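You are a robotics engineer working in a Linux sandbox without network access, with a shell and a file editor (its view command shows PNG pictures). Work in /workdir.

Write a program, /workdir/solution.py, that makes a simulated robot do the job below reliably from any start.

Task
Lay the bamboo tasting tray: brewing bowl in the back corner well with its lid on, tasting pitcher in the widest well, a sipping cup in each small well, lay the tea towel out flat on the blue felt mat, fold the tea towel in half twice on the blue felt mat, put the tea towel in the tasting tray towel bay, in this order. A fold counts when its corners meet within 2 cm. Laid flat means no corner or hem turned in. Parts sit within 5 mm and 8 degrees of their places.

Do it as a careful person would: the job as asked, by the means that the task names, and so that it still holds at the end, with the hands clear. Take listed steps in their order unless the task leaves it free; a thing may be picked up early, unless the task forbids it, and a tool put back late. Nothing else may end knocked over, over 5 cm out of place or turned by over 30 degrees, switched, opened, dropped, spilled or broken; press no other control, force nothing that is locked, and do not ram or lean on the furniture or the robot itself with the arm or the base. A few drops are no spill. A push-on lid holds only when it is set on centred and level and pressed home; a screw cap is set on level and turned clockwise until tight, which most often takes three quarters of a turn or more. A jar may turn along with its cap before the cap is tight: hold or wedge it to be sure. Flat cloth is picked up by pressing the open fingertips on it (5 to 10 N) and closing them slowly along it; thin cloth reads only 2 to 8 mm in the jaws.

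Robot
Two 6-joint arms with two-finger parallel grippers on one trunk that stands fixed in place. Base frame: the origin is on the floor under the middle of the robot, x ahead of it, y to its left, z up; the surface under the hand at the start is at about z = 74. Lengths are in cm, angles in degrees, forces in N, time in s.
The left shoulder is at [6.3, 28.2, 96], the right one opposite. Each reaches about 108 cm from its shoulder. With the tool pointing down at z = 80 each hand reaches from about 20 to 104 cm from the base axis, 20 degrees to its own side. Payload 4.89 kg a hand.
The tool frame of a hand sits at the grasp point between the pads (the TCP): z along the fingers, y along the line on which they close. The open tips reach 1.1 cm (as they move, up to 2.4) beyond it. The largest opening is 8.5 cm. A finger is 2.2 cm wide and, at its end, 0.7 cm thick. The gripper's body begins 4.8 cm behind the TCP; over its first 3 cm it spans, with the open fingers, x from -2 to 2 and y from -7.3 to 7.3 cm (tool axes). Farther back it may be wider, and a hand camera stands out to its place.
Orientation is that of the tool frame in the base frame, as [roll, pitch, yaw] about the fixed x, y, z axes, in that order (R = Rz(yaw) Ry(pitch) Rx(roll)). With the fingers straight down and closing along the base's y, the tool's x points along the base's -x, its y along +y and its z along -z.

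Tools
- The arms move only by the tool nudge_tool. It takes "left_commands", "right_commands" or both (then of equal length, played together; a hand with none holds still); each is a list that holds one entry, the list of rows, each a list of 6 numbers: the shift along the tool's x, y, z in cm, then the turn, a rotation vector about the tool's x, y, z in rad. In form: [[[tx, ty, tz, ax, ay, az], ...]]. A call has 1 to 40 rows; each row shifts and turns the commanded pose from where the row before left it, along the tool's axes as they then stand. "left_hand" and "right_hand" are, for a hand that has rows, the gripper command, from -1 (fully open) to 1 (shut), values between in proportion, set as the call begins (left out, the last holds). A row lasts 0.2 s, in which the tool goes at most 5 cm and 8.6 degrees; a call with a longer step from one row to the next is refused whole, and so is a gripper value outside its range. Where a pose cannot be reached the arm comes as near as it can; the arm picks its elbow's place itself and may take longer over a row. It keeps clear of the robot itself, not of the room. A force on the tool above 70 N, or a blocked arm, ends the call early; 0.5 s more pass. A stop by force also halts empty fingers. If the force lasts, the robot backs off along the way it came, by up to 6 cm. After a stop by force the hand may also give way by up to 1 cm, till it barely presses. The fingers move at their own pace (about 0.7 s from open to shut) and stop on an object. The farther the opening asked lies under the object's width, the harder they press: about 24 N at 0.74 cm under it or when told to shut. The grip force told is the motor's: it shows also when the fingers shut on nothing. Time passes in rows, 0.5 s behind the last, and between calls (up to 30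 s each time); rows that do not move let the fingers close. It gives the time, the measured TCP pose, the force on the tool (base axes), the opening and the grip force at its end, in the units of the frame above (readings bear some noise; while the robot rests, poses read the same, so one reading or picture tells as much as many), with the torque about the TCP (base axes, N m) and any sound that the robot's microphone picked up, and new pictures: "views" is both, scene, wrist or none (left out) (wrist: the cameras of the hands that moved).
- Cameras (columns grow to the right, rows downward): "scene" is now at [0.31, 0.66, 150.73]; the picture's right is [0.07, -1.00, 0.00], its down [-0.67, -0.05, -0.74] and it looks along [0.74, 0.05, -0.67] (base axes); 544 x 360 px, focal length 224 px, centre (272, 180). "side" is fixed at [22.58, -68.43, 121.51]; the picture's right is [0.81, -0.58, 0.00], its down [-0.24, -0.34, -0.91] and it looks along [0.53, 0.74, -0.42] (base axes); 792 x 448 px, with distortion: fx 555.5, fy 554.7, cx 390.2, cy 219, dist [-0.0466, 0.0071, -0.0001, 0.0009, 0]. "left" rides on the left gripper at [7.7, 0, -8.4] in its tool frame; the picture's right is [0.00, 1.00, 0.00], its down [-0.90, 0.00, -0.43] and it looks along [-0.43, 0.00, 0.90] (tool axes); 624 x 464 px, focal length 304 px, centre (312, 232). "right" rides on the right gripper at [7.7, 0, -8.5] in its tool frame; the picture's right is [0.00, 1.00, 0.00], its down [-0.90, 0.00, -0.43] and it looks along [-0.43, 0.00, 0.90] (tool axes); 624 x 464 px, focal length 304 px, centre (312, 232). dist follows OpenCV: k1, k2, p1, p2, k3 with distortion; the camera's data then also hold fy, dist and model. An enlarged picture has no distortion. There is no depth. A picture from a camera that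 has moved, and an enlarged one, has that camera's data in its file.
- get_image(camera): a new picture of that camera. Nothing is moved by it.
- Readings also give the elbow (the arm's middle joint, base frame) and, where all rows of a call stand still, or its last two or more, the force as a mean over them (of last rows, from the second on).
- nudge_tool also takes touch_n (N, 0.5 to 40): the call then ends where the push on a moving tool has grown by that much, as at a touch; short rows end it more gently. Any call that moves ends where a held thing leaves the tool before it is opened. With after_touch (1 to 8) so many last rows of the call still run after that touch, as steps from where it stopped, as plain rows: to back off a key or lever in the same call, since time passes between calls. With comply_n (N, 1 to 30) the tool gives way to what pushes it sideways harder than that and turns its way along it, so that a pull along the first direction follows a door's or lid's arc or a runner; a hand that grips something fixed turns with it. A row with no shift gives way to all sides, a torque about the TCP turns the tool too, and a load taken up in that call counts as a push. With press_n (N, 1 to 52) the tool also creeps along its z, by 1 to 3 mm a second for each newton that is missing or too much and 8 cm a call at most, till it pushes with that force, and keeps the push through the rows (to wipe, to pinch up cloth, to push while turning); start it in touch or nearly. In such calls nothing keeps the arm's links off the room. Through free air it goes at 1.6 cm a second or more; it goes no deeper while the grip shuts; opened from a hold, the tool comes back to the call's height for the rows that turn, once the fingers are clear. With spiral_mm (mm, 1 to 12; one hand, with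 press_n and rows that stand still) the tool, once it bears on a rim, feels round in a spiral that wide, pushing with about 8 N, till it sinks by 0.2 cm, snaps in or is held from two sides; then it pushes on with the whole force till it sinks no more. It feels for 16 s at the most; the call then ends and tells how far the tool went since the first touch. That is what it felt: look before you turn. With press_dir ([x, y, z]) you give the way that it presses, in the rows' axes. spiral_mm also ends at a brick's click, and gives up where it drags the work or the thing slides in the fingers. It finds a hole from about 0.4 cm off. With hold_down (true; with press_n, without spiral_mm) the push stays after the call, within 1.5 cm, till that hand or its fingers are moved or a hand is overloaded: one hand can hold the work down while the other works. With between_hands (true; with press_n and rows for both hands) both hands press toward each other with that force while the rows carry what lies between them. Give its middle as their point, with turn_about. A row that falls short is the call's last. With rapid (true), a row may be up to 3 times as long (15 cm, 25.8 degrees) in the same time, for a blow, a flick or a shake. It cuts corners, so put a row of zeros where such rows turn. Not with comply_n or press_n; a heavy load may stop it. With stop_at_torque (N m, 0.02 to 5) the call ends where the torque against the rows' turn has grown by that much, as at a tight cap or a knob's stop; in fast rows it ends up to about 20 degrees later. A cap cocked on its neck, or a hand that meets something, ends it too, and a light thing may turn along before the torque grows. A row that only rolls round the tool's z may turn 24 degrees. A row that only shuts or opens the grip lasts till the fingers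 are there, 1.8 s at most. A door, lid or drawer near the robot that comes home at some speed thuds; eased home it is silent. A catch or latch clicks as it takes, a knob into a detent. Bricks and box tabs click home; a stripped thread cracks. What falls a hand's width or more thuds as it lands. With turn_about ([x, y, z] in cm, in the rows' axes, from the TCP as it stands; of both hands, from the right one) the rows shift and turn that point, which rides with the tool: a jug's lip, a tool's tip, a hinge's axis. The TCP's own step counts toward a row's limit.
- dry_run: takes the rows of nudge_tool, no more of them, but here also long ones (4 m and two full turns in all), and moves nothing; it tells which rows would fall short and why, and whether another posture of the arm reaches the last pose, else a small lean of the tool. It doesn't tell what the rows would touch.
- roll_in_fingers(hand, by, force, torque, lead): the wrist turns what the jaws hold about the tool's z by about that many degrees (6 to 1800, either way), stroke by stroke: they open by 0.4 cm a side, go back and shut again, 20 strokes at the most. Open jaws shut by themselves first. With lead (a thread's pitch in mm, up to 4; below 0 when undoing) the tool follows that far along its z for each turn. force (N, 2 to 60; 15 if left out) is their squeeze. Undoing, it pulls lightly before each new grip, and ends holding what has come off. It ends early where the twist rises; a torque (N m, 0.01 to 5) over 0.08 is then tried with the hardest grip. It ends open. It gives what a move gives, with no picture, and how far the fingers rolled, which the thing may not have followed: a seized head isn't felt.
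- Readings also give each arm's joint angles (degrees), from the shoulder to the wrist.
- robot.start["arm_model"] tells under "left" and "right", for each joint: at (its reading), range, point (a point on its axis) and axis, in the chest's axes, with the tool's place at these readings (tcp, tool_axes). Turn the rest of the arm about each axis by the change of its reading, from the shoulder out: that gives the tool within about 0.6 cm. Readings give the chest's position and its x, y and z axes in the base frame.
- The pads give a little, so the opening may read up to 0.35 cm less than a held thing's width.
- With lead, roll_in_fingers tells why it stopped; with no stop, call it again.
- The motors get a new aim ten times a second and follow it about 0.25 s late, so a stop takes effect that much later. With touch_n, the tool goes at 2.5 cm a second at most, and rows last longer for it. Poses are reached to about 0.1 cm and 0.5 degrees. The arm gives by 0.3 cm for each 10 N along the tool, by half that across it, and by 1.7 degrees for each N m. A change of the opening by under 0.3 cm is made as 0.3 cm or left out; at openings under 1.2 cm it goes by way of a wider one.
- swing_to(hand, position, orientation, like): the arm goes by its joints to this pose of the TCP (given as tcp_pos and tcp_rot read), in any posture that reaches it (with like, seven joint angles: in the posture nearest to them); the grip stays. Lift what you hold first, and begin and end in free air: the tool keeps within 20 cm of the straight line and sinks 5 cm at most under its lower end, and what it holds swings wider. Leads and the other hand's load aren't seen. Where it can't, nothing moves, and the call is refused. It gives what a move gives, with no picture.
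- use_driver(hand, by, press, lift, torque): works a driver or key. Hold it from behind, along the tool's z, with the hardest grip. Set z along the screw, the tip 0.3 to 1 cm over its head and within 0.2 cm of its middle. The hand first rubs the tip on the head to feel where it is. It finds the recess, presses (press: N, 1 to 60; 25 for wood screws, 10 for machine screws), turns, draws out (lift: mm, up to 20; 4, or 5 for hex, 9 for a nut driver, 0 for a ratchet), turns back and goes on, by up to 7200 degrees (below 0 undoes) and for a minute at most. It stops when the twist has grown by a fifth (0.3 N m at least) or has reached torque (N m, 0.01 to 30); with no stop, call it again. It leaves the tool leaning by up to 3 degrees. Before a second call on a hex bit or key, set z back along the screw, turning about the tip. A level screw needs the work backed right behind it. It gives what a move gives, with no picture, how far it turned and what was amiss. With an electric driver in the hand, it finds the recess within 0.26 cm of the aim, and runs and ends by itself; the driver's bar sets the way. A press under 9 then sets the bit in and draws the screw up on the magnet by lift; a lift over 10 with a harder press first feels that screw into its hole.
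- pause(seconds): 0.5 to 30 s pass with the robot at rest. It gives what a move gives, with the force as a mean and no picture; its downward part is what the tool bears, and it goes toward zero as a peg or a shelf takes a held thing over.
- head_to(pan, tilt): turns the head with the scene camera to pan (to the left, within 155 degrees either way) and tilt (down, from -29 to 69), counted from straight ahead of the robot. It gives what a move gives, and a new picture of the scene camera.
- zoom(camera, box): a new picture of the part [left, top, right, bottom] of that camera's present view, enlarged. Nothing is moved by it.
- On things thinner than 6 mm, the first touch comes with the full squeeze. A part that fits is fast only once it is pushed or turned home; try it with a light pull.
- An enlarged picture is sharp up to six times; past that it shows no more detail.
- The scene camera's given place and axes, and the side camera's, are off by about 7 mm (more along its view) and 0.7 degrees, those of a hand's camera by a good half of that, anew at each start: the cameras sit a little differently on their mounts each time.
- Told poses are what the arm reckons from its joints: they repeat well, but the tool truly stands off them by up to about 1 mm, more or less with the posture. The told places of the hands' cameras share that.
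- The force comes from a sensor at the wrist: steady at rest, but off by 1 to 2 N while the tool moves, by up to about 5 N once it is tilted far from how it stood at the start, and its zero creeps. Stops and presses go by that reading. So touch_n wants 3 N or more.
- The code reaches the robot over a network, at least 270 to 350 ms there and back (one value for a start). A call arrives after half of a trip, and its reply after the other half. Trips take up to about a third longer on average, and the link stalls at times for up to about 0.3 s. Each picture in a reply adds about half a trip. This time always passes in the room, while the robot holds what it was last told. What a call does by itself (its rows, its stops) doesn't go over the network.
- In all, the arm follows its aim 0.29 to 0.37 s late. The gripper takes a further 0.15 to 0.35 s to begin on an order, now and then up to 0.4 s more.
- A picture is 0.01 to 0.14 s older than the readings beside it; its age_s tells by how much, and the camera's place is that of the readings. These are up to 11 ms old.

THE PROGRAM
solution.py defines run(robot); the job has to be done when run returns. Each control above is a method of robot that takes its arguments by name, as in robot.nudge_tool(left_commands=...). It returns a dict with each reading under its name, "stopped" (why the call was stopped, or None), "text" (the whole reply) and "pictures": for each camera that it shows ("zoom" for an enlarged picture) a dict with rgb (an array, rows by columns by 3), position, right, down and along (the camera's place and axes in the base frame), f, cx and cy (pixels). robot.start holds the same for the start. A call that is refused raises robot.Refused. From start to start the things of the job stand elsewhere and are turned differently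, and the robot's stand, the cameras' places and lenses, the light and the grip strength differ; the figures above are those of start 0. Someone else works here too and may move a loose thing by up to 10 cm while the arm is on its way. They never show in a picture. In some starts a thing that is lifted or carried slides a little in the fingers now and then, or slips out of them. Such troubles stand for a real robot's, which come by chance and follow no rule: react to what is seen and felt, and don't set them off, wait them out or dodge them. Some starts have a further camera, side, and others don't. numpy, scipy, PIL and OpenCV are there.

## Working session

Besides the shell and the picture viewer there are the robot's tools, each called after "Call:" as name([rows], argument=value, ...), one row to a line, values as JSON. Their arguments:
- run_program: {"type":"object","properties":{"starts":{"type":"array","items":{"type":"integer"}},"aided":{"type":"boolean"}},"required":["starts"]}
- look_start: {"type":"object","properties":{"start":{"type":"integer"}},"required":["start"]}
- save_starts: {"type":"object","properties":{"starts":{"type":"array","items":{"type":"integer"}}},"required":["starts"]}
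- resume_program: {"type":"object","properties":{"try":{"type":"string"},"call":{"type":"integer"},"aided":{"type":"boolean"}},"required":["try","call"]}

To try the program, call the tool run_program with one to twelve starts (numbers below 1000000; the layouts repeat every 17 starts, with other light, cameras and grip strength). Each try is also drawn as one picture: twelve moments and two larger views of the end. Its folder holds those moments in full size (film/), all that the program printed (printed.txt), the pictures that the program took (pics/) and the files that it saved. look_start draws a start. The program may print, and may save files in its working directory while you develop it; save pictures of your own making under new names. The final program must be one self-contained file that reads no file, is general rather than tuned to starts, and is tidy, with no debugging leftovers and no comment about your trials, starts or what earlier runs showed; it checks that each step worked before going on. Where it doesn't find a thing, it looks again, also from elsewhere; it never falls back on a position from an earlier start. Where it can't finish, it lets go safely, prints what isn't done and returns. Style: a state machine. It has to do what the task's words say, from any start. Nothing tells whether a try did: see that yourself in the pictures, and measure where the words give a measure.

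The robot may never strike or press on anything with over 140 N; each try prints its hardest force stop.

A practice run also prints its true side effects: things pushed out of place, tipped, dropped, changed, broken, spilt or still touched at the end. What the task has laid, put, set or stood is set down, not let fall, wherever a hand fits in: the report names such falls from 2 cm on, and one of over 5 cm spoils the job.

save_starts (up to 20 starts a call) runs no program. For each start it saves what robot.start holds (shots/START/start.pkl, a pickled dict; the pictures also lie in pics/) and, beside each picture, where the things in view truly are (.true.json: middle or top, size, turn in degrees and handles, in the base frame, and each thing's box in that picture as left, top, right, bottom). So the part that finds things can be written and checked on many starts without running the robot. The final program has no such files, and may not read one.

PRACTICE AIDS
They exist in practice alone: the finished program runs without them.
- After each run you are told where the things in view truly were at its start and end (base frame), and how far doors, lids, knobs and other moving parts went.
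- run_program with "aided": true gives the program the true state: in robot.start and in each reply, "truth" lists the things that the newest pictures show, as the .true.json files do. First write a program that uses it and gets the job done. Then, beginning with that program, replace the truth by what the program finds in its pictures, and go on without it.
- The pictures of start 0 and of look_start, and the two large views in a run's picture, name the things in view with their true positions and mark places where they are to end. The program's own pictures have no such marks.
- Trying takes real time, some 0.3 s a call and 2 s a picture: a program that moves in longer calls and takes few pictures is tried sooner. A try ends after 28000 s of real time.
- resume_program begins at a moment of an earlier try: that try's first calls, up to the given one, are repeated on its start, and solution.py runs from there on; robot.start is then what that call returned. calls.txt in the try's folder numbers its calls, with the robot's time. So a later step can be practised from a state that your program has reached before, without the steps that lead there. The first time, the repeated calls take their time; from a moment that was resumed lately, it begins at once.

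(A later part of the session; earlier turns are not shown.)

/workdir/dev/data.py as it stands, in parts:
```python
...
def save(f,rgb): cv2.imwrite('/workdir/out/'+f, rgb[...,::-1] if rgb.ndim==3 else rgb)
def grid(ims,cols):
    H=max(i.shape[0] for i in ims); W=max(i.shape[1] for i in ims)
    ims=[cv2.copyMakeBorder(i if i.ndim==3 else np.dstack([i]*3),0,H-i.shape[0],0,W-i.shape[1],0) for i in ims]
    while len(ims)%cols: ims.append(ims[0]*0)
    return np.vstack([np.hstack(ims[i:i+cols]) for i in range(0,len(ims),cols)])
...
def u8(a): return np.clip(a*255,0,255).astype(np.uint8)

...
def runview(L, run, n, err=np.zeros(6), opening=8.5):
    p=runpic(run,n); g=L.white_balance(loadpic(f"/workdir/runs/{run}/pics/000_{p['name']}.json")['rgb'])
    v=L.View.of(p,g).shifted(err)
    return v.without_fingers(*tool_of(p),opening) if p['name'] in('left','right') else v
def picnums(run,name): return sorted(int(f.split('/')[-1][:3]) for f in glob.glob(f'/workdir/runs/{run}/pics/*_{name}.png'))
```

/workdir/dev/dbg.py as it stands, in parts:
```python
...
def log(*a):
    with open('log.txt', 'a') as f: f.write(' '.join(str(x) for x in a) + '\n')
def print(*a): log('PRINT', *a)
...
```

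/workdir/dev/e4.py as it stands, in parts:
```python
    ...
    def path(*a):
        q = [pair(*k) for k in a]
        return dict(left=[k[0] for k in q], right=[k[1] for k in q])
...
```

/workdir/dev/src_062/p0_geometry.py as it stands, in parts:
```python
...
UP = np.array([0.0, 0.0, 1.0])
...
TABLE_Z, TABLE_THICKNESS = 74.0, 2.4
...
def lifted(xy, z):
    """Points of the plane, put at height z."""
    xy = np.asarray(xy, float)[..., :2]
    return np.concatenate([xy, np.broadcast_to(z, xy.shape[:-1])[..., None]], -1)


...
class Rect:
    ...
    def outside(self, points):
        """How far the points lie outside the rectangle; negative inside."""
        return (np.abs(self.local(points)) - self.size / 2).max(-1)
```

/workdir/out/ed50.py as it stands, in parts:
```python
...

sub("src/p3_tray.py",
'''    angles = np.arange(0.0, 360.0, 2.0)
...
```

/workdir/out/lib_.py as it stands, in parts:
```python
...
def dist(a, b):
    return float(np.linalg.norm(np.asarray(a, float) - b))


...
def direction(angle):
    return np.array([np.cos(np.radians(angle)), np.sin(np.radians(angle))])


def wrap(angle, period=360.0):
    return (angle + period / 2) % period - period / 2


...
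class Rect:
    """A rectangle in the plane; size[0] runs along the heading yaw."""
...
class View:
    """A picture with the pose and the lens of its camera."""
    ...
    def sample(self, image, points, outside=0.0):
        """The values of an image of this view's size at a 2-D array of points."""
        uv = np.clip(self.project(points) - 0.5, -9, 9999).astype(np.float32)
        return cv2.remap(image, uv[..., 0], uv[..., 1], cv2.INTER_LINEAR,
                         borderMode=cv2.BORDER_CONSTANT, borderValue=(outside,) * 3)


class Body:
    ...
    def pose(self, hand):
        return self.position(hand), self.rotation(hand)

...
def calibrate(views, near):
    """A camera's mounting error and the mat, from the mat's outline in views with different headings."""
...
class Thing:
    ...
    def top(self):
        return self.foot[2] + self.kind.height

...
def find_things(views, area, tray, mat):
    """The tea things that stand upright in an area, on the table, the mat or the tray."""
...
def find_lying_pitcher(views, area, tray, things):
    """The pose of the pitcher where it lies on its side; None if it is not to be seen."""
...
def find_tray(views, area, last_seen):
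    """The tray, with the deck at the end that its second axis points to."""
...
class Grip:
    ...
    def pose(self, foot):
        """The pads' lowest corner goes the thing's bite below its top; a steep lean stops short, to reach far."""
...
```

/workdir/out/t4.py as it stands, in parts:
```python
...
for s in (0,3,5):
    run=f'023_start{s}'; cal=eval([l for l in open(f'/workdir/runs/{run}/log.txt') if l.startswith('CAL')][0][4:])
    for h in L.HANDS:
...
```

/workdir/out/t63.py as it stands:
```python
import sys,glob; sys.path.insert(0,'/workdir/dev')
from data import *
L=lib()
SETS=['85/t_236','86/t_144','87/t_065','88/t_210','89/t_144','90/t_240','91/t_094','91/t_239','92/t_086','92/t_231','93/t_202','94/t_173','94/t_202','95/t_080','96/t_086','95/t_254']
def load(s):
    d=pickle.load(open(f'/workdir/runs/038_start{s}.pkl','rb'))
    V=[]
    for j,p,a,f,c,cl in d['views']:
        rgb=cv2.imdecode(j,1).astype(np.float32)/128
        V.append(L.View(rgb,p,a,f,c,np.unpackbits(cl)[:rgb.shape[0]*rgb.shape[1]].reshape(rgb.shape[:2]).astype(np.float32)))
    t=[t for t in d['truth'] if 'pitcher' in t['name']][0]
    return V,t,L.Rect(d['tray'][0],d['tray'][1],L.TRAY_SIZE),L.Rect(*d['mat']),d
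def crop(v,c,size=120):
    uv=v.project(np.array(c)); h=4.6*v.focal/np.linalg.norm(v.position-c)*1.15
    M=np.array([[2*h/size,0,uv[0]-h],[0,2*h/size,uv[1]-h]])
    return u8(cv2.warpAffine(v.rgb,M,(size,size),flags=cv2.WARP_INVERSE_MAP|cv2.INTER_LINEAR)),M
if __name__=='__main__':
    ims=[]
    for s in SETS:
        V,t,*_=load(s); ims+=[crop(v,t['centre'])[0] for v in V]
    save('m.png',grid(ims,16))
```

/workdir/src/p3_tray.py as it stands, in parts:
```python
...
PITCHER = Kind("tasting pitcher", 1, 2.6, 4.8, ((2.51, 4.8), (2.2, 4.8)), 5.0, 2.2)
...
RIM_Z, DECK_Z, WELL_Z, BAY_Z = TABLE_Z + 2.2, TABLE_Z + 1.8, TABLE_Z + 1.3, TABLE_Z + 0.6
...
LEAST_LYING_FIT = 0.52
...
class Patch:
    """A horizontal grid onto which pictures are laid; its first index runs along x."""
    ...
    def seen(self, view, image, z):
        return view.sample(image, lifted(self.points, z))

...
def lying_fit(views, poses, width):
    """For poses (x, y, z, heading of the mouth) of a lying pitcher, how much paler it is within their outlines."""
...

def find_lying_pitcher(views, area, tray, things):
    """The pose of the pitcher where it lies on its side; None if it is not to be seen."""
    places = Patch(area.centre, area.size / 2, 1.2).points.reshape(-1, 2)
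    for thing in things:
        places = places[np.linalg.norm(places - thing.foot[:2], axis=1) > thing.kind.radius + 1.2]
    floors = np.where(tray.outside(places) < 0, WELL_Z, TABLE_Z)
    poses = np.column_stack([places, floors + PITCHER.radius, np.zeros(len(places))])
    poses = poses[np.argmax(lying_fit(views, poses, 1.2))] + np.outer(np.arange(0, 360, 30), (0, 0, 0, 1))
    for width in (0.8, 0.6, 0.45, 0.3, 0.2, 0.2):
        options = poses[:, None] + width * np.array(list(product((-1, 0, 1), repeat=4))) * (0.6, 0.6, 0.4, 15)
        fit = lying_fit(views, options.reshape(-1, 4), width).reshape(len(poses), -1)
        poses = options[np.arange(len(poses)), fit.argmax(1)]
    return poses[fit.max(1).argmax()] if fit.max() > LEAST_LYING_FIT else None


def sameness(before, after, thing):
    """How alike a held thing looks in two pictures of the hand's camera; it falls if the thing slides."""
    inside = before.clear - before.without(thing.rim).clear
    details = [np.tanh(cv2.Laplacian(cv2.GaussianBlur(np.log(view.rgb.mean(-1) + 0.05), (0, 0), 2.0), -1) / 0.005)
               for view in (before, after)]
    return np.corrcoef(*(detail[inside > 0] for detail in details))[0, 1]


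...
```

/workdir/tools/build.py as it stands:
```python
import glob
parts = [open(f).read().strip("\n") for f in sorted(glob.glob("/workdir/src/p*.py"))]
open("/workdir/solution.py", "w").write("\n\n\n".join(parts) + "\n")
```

```bash
cd /workdir && cat > out/t66.py <<'E'
import sys,time; sys.path.insert(0,'/workdir/out')
from t63 import *
from multiprocessing import Pool
def r(a): return list(range(a,a+16,2))
C=[(0,118,[75.8,25.9,77.1],166),(5,103,[74.8,33.0,77.1],164),(2,238,[100.4,29.4,76.5],None),(0,168,[80.1,28.8,77.1],152),(1,102,[72.7,35.4,77.1],253),(1,151,[75.7,35.7,77.1],31),(1,183,[76.9,2.4,76.9],152),(2,103,[77.6,31.9,77.1],211),(3,130,[85.7,22.6,76.4],121),(3,213,[86.2,28.5,76.5],136),(4,103,[76.5,32.3,77.1],165),(4,153,[76.3,31.7,77],2),(5,153,[93.3,41.9,76.5],58),(6,102,[74.6,33,77.1],313),(6,152,[73.7,34.1,77.1],284),(7,102,[78.1,33.4,77.1],299)]
C=[(f'063_start{s}',r(a),c,m) for s,a,c,m in C]+[('062_start173',[126,128,131,133,136,138,140,142],[97.7,27.9,76.5],None)]
def one(c):
    run,nums=c[:2]
    E,mat=L.calibrate([runview(L,run,n) for n in picnums(run,'left')[1:6]],np.array([81.,-5.5]))
    V=[runview(L,run,n,E) for n in nums]; area=L.Rect(mat.centre+(5,25),0.,np.array([58.,80.]))
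    tray=L.find_tray(V,area,None); th=L.find_things(V,area,tray,mat)
    pickle.dump((c,E,(mat.centre,mat.yaw,mat.size),(tray.centre,tray.yaw),[(t.kind.name,t.foot) for t in th]),open(f'/workdir/out/ly_{run}_{nums[0]}.pkl','wb'))
    return [crop(v,c[2],150)[0] for v in V]
if __name__=='__main__':
    with Pool(2) as p: R=p.map(one,C,1)
    save('m.png',grid(sum(R[:4]+R[10:12],[]),8))
E
time python out/t66.py
```

```text
multiprocessing.pool.RemoteTraceback: 
"""
Traceback (most recent call last):
  File "/workdir/out/t66.py", line 10, in one
    V=[runview(L,run,n,E) for n in nums]; area=L.Rect(mat.centre+(5,25),0.,np.array([58.,80.]))
       ~~~~~~~^^^^^^^^^^^
  File "/workdir/dev/data.py", line 51, in runview
    p=runpic(run,n); g=L.white_balance(loadpic(f"/workdir/runs/{run}/pics/000_{p['name']}.json")['rgb'])
  File "/workdir/dev/data.py", line 39, in runpic
    f=[x for x in f if 'true' not in x][0] if isinstance(n,int) else None
      ~~~~~~~~~~~~~~~~~~~~~~~~~~~~~~~~~^^^
IndexError: list index out of range
"""

The above exception was the direct cause of the following exception:

Traceback (most recent call last):
  File "/workdir/out/t66.py", line 15, in <module>
    with Pool(2) as p: R=p.map(one,C,1)
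                         ~~~~~^^^^^^^^^
IndexError: list index out of range

real	0m39.297s
user	0m35.497s
sys	0m2.127s
```

View /workdir/out/m.png

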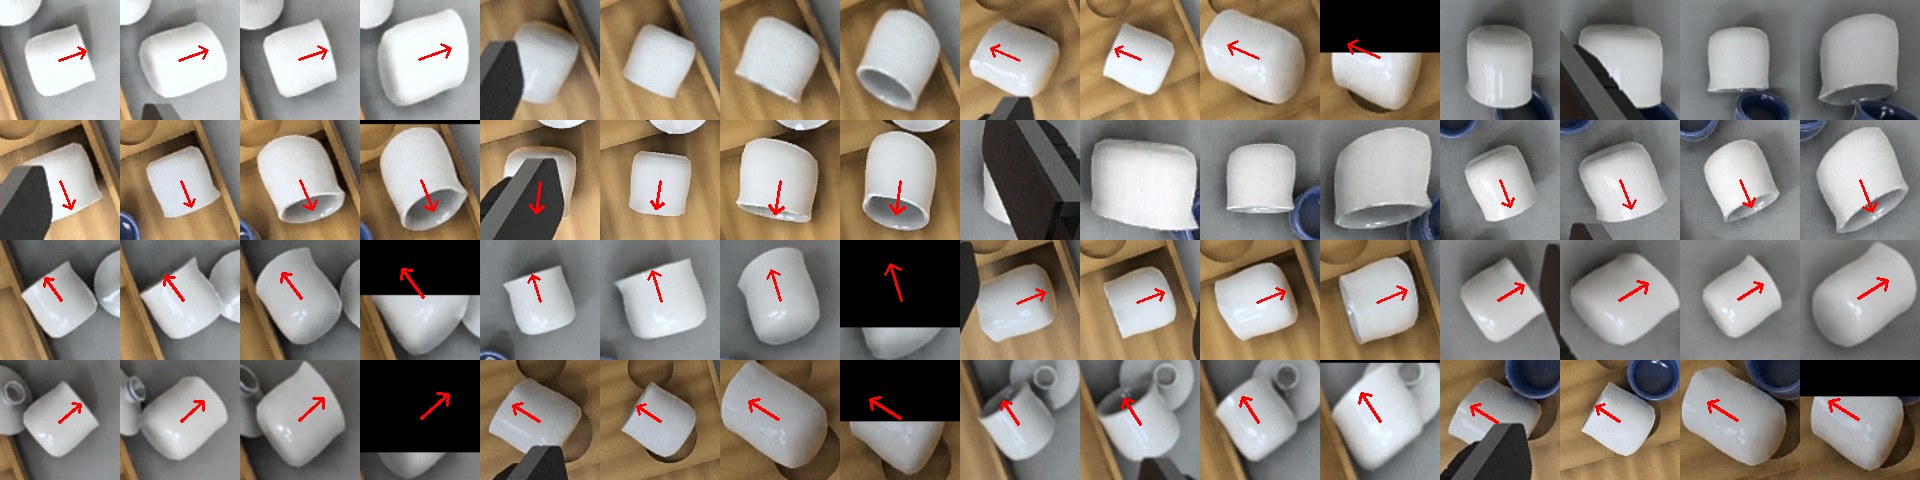

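```bash
cd /workdir && ls out/ly_*; python - <<'E'
import re
s=open('out/t66.py').read()
s=s.replace("C=[(f'063_start{s}',r(a),c,m) for s,a,c,m in C]","C=[(f'063_start{s}',[n for n in picnums(f'063_start{s}','left') if n>=a-1][:8],c,m) for s,a,c,m in C]")
s=s.replace("    run,nums=c[:2]\n","    run,nums=c[:2]\n    import os\n    f=f'/workdir/out/ly_{run}_{nums[0]}.pkl'\n    if os.path.exists(f):\n        E=pickle.load(open(f,'rb'))[1]; return [crop(runview(L,run,n,E),c[2],150)[0] for n in nums]\n")
open('out/t66.py','w').write(s)
E
ls runs/063_start2/pics | grep png | tail -20 | tr '\n' ' '; ls runs/063_start0/pics | grep png | sed -n 38,60p | tr '\n' ' '; time python out/t66.py
```

```text
out/ly_062_start173_126.pkl
250_left.png 252_left.png 254_left.png 256_left.png 260_left.png 262_left.png 264_left.png 266_left.png 268_left.png 270_left.png 272_left.png 275_left.png 278_left.png 280_left.png 282_left.png 285_left.png 287_left.png 289_left.png 291_left.png 293_left.png 103_left.png 106_left.png 109_left.png 111_left.png 123_left.png 125_left.png 128_left.png 130_left.png 145_left.png 148_left.png 150_left.png 152_left.png 155_left.png 157_left.png 159_left.png 161_left.png 165_left.png 182_left.png 184_left.png 186_left.png 188_left.png 202_left.png 204_left.png real	2m49.953s
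user	4m22.481s
sys	0m16.953s
```

View /workdir/out/m.png

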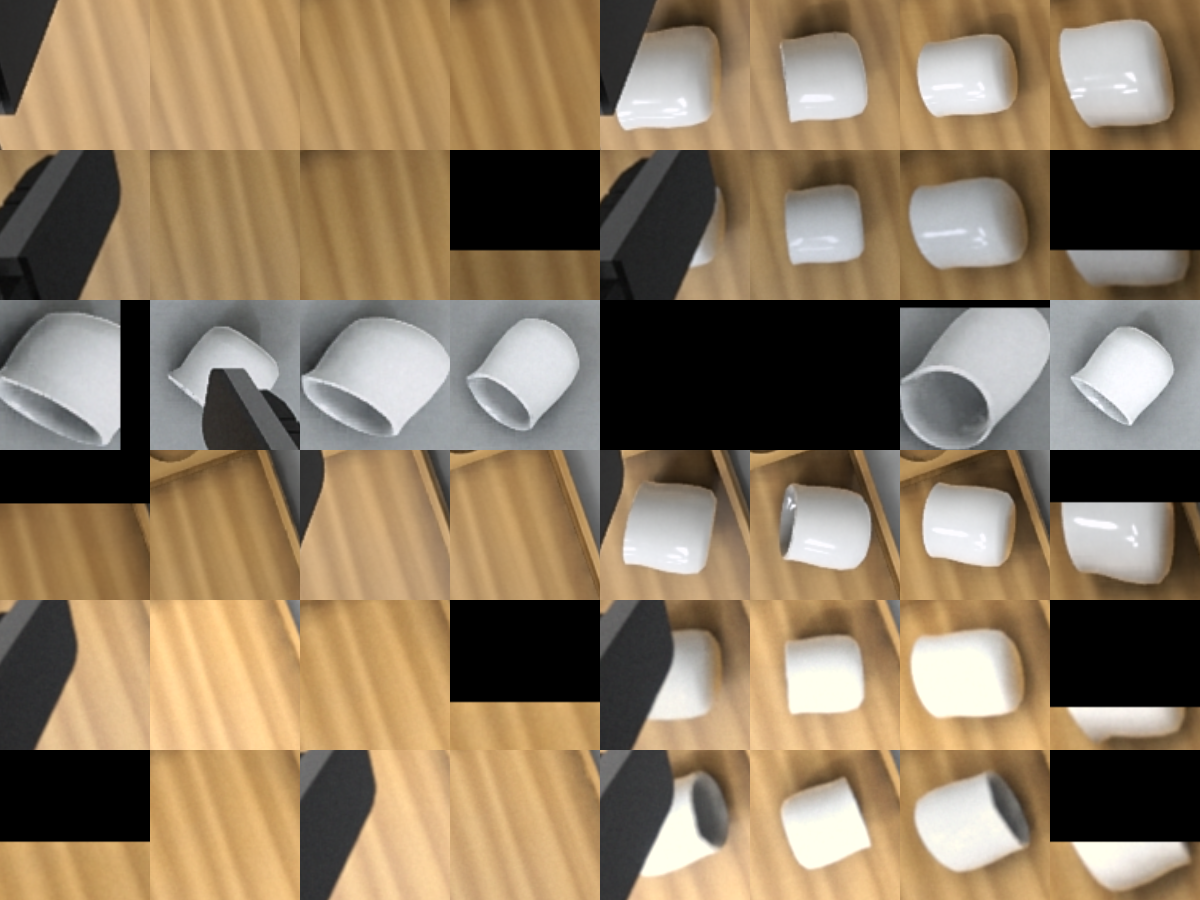

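```bash
cd /workdir && cat > out/t67.py <<'E'
import sys,time,re; sys.path.insert(0,'/workdir/out')
from t63 import *
from multiprocessing import Pool
def fix(f):
    c,E,mat,tray,th=pickle.load(open(f,'rb')); run,nums=c[:2]
    if run.startswith('063'):
        logn=[int(m) for m in re.findall(r'\[(\d+) pic left\]',open(f'/workdir/runs/{run}/log.txt').read())]
        P=picnums(run,'left')[1:]
        k=min(i for i,n in enumerate(logn) if n>=nums[0]-12 and False) if False else None
        from t66 import r
        a=A[(run,tuple(c[2]))]; i=logn.index(a); nums=P[i:i+8]
    V=[runview(L,run,n,E) for n in nums]
    out=[(u8(v.rgb/2),v.position,v.axes,v.focal,v.centre,v.clear.astype(np.uint8)) for v in V]
    return c,mat,tray,th,out
src=open('/workdir/out/t66.py').read()
A={(f'063_start{s}',tuple(c)):a for s,a,c,m in eval(re.search(r'^C=(\[\(0,118.*)$',src,re.M).group(1))}
if __name__=='__main__':
    with Pool(2) as p: R=p.map(fix,sorted(glob.glob('/workdir/out/ly_*.pkl')),1)
    pickle.dump(R,open('/workdir/out/lying.pk','wb')); print(len(R))
E
grep -n "class View" -A12 src/p0_geometry.py src/p1_robot.py | head -30; time python out/t67.py
```

```text
src/p1_robot.py:90:class View:
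src/p1_robot.py-91-    """A picture with the pose and the lens of its camera."""
src/p1_robot.py-92-    rgb: np.ndarray
src/p1_robot.py-93-    position: np.ndarray
src/p1_robot.py-94-    axes: np.ndarray
src/p1_robot.py-95-    focal: float
src/p1_robot.py-96-    centre: np.ndarray
src/p1_robot.py-97-    clear: np.ndarray
src/p1_robot.py-98-
src/p1_robot.py-99-    @classmethod
src/p1_robot.py-100-    def of(cls, picture, gains):
src/p1_robot.py-101-        axes = np.column_stack([picture["right"], picture["down"], picture["along"]])
src/p1_robot.py-102-        rgb = (picture["rgb"] * gains / 255).astype(np.float32)
17
real	0m6.688s
user	0m7.389s
sys	0m1.103s
```

```bash
cd /workdir && cat > out/t68.py <<'E'
import sys,time; sys.path.insert(0,'/workdir/out')
from t63 import *
from multiprocessing import Pool
from itertools import product
from scipy.spatial.transform import Rotation
K={k.name:k for k in L.KINDS}
R=pickle.load(open('/workdir/out/lying.pk','rb'))
def case(i):
    if i<len(R):
        c,mat,tray,th,out=R[i]
        V=[L.View(a.astype(np.float32)/127.5,p,x,f,ce,cl.astype(np.float32)) for a,p,x,f,ce,cl in out]
        return c[0][4:]+'/'+str(c[1][0]),V,np.array(c[2]),c[3],L.Rect(*mat),L.Rect(tray[0],tray[1],L.TRAY_SIZE),[L.Thing(K[n],f) for n,f in th if 'pitcher' not in n]
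    s=SETS[i-len(R)]; V,t,tray,mat,d=load(s)
    things=[L.Thing(K[n],f,sc) for n,f,sc in d['found']]
    things+=[L.Thing(L.BOWL,np.array(x['centre'])) for x in d['truth'] if 'bowl' in x['name'] and x['tilt']>6]
    return s,V,np.array(t['centre']),None,mat,tray,things
def refine(V,poses,fitf):
    for width in (0.8, 0.6, 0.45, 0.3, 0.2, 0.2):
        options = poses[:, None] + width * np.array(list(product((-1, 0, 1), repeat=4))) * (0.6, 0.6, 0.4, 15)
        fit = fitf(V, options.reshape(-1, 4), width).reshape(len(poses), -1)
        poses = options[np.arange(len(poses)), fit.argmax(1)]
    return poses,fit.max(1)
def hollow(V,pose):
    "darkness of the end disc against the wall's top, over views that face it"
    a=np.r_[L.direction(pose[3]),0]; s=np.array([-a[1],a[0],0]); out=[]
    for v in V:
        e=pose[:3]+2.4*a; r=v.position-e; c=r@a/np.linalg.norm(r)
        g=v.rgb.max(-1)
        disc=np.array([e+x*s+z*L.UP for x in(-.8,0,.8) for z in(0,.6,1.2)]); top=np.array([pose[:3]+x*a+2.4*L.UP for x in(-1,0,1)])
        if c>0.08 and v.sample(v.clear,np.vstack([disc,top])[None]).min()>.9:
            out.append((round(float(c),2),round(float(np.median(v.sample(g,disc[None]))/np.median(v.sample(g,top[None]))),2)))
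    return sorted(out)[::-1][:3]
def one(i):
    name,V,c,m,mat,tray,things=case(i)
    area=L.Rect(mat.centre+(5,25),0.,np.array([58.,80.]))
    got=L.find_lying_pitcher(V,area,tray,things)
    P,F=refine(V,np.r_[c,0]+np.outer(np.arange(0,360,30),(0,0,0,1)),L.lying_fit); k=F.argmax(); p=P[k]
    o=np.where(np.abs(L.wrap(P[:,3]-p[3]-180))<45,F,0).argmax()
    return name,len(V),None if got is None else round(L.dist(got[:3],c),1),m,round(p[3]),F[k].round(2),F[o].round(2),'M',hollow(V,p),'F',hollow(V,P[o])
if __name__=='__main__':
    with Pool(2) as p:
        for r in p.map(one,range(len(R)+len(SETS)),1): print(*r)
E
time python out/t68.py
```

```text
start173/126 8 0.4 None 10 0.88 0.76 M [] F [(0.57, 0.97), (0.44, 0.94), (0.43, 0.98)]
start0/123 8 0.4 166 -14 0.84 0.83 M [(0.29, 0.69), (0.2, 0.75)] F [(0.13, 0.45)]
start0/182 8 0.1 152 152 0.86 0.82 M [(0.34, 0.33), (0.18, 0.53)] F [(0.21, 0.76), (0.11, 0.76)]
start1/105 8 0.1 253 254 0.89 0.84 M [(0.4, 0.45), (0.17, 0.55)] F [(0.27, 0.59)]
start1/161 8 0.1 31 32 0.92 0.86 M [(0.23, 0.29)] F [(0.22, 0.97)]
start1/182 8 0.3 152 152 0.9 0.88 M [(0.2, 0.54)] F []
start2/104 8 0.2 211 212 0.89 0.84 M [(0.24, 0.66)] F [(0.22, 0.68)]
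start2/238 8 None None 209 0.79 0.7 M [(0.64, 0.44), (0.38, 0.57), (0.34, 0.51)] F []
start3/136 8 0.3 121 120 0.77 0.75 M [] F [(0.3, 0.77)]
start3/214 8 0.2 136 136 0.82 0.74 M [] F [(0.1, 0.85)]
start4/105 8 0.2 165 166 0.82 0.81 M [(0.09, 0.67)] F [(0.43, 0.7), (0.33, 0.78)]
start4/164 8 0.2 2 362 0.84 0.76 M [(0.41, 0.29), (0.25, 0.32)] F []
start5/105 8 0.3 164 -15 0.84 0.84 M [(0.47, 0.67), (0.37, 0.71)] F []
start5/164 8 0.2 58 58 0.85 0.77 M [] F [(0.33, 1.06), (0.28, 1.08), (0.14, 1.09)]
start6/104 8 0.1 313 314 0.89 0.81 M [(0.43, 0.32), (0.39, 0.31), (0.25, 0.43)] F [(0.25, 0.77)]
start6/162 8 0.0 284 286 0.9 0.81 M [(0.4, 0.4), (0.37, 0.42), (0.24, 0.45)] F [(0.3, 0.64)]
start7/104 8 0.2 299 300 0.9 0.82 M [(0.35, 0.45), (0.27, 0.48), (0.26, 0.5)] F [(0.32, 0.76), (0.1, 0.85)]
85/t_236 8 0.1 None 358 0.79 0.75 M [] F [(0.34, 0.86), (0.3, 0.97)]
86/t_144 8 0.1 None 224 0.87 0.84 M [(0.37, 0.49)] F [(0.09, 0.73)]
87/t_065 8 0.2 None 138 0.89 0.87 M [(0.16, 0.52)] F [(0.48, 0.81), (0.47, 0.85)]
88/t_210 8 0.4 None 251 0.82 0.75 M [(0.29, 0.41)] F [(0.31, 0.62), (0.14, 0.66)]
89/t_144 8 0.2 None 272 0.92 0.84 M [(0.45, 0.44), (0.36, 0.49), (0.18, 0.55)] F [(0.25, 0.66)]
90/t_240 8 0.2 None 242 0.88 0.85 M [(0.42, 0.47), (0.14, 0.65)] F [(0.2, 0.71)]
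91/t_094 8 0.1 None 249 0.86 0.79 M [(0.29, 0.48), (0.09, 0.95)] F []
91/t_239 8 0.1 None 272 0.8 0.75 M [(0.28, 0.54), (0.21, 0.64)] F [(0.34, 0.54), (0.17, 0.67), (0.16, 0.6)]
92/t_086 8 0.3 None 106 0.81 0.74 M [(0.28, 0.26)] F [(0.36, 0.89), (0.25, 0.91)]
92/t_231 8 0.2 None 88 0.84 0.76 M [(0.16, 0.34)] F [(0.38, 0.95), (0.22, 1.03)]
93/t_202 8 0.3 None 362 0.89 0.88 M [(0.3, 0.66), (0.28, 0.64), (0.14, 0.71)] F [(0.09, 0.79)]
94/t_173 8 0.3 None 13 0.82 0.73 M [] F [(0.52, 0.93), (0.29, 0.98), (0.18, 1.03)]
94/t_202 8 0.4 None 21 0.82 0.75 M [] F [(0.31, 0.91), (0.3, 0.97), (0.17, 0.99)]
95/t_080 8 0.4 None 130 0.84 0.76 M [(0.13, 0.36)] F [(0.53, 0.83), (0.5, 0.85)]
96/t_086 8 0.5 None 103 0.64 0.54 M [] F [(0.31, 1.01), (0.28, 1.07), (0.13, 1.06)]
95/t_254 8 0.3 None 128 0.84 0.77 M [(0.15, 0.38)] F [(0.52, 0.85), (0.5, 0.86)]
real	2m54.167s
user	4m44.721s
sys	0m14.895s
```

```bash
cd /workdir && grep -n "^def \|^UP" src/p0_geometry.py | head -30 && python - <<'E'
s=open('src/p3_tray.py').read()
a=s.index('def find_lying_pitcher'); b=s.index('def sameness')
new='''def hollowness(views, pose):
    """How much darker than a foot would the lying pitcher's mouth looks, summed over the views that face it."""
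    axis, total = lifted(direction(pose[3]), 0.0), 0.0
    mouth = pose[:3] + PITCHER.height / 2 * axis
    inside = mouth + np.array(list(product((-0.8, 0, 0.8), (0, 0.6, 1.2)))) @ np.array([np.cross(UP, axis), UP])
    wall = pose[:3] + 2.4 * UP + np.outer((-1, 0, 1), axis)
    for view in views:
        facing = (view.position - mouth) @ axis / dist(view.position, mouth)
        if facing > 0.08 and view.sample(view.clear, np.vstack([inside, wall])[None]).min() > 0.9:
            dark, light = (np.median(view.sample(view.rgb, points[None]).max(-1)) for points in (inside, wall))
            total += facing * (0.63 - dark / (light + 0.001))
    return total


def find_lying_pitcher(views, area, tray, things):
    """The pose of the pitcher where it lies on its side; None if it is not to be seen."""
    def refined(poses, widths):
        for width in widths:
            options = poses[:, None] + width * np.array(list(product((-1, 0, 1), repeat=4))) * (0.6, 0.6, 0.4, 15)
            fits = lying_fit(views, options.reshape(-1, 4), width).reshape(len(poses), -1)
            poses = options[np.arange(len(poses)), fits.argmax(1)]
        return poses, fits.max(1)

    places = Patch(area.centre, area.size / 2, 1.2).points.reshape(-1, 2)
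    for thing in things:
        places = places[np.linalg.norm(places - thing.foot[:2], axis=1) > thing.kind.radius + 1.2]
    floors = np.where(tray.outside(places) < 0, WELL_Z, TABLE_Z)
    poses = np.column_stack([places, floors + PITCHER.radius, np.zeros(len(places))])
    poses, fit = refined(poses[np.argsort(lying_fit(views, poses, 1.2))[-20:]], (0.8, 0.5))
    poses, fit = refined(poses[fit.argmax()] + np.outer(np.arange(0, 360, 30), (0, 0, 0, 1)), (0.7, 0.5, 0.3, 0.2, 0.2))
    if fit.max() < LEAST_LYING_FIT:
        return None
    poses, fit = poses[fit > fit.max() - 0.1], fit[fit > fit.max() - 0.1]
    return poses[np.argmax(fit + [0.5 * hollowness(views, pose) for pose in poses])]


'''
s=s[:a]+new+s[b:]
s=s.replace("How much darker than a foot would the lying pitcher's mouth looks, summed over the views that face it.","How much darker the lying pitcher's mouth looks than its foot would, summed over the views that face it.")
open('src/p3_tray.py','w').write(s)
E
cat > out/t69.py <<'E'
from t68 import *
def one(i):
    name,V,c,m,mat,tray,things=case(i); t0=time.time()
    area=L.Rect(mat.centre+(5,25),0.,np.array([58.,80.]))
    got=L.find_lying_pitcher(V,area,tray,things)
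    return name,None if got is None else (round(L.dist(got[:3],c),1),round(got[3])%360),m,round(time.time()-t0,1)
if __name__=='__main__':
    with Pool(2) as p:
        for r in p.map(one,[0,1,6,7,8,10,12,17+6+1,17+10,17+14],1): print(*r)
E
cd out && time OMP_NUM_THREADS=1 OPENBLAS_NUM_THREADS=1 python t69.py
```

```text
18:UP = np.array([0.0, 0.0, 1.0])
44:def unit(v):
49:def dist(a, b):
53:def heading(v):
57:def direction(angle):
61:def wrap(angle, period=360.0):
65:def lifted(xy, z):
71:def turn(axis, angle):
75:def tool_down(yaw=0.0, lean=0.0):
80:def raised(pose, by):
84:def as_paths(stations):
89:def tip_reach(opening):
94:def gripper_points(position, rotation, opening):
104:def beads(a, b, radius, count):
109:def gap(first, second):
start173/126 (0.3, 9) None 6.9
start0/123 (0.2, 165) 166 7.2
start2/104 (0.2, 212) 211 9.2
start2/238 (0.2, 212) None 8.3
start3/136 (0.3, 120) 121 8.0
start4/105 (0.1, 165) 165 7.7
start5/105 (0.1, 168) 164 7.1
91/t_239 (0.1, 272) None 7.0
93/t_202 (0.3, 3) None 7.6
96/t_086 (0.4, 105) None 7.6
real	0m41.398s
user	1m5.699s
sys	0m4.724s
```

```bash
cd /workdir && python tools/build.py && awk 'length>120' solution.py; python -c "import ast;ast.parse(open('solution.py').read())"; python -m pyflakes solution.py 2>/dev/null; grep -n "DBG\|truth\|open(\|log(" solution.py | head; cp solution.py keep/sol064.py; rm -rf dev/src_064; cp -r src dev/src_064; wc -l solution.py
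```

```text
510:        ndimage.gaussian_filter1d(np.log(view.sample(view.rgb, points).mean(-1) + 0.05), 2, 0, order=1))
691:        pale, rays = np.log(cv2.GaussianBlur(view.rgb.min(-1), (0, 0), 0.8) + 0.05), points - view.position
738:    details = [np.tanh(cv2.Laplacian(cv2.GaussianBlur(np.log(view.rgb.mean(-1) + 0.05), (0, 0), 2.0), -1) / 0.005)
1005:        self.shades = [np.where(seen & inner, np.log(patch.seen(view, view.rgb, z).mean(-1) + 0.02), np.nan)
1991 solution.py
```

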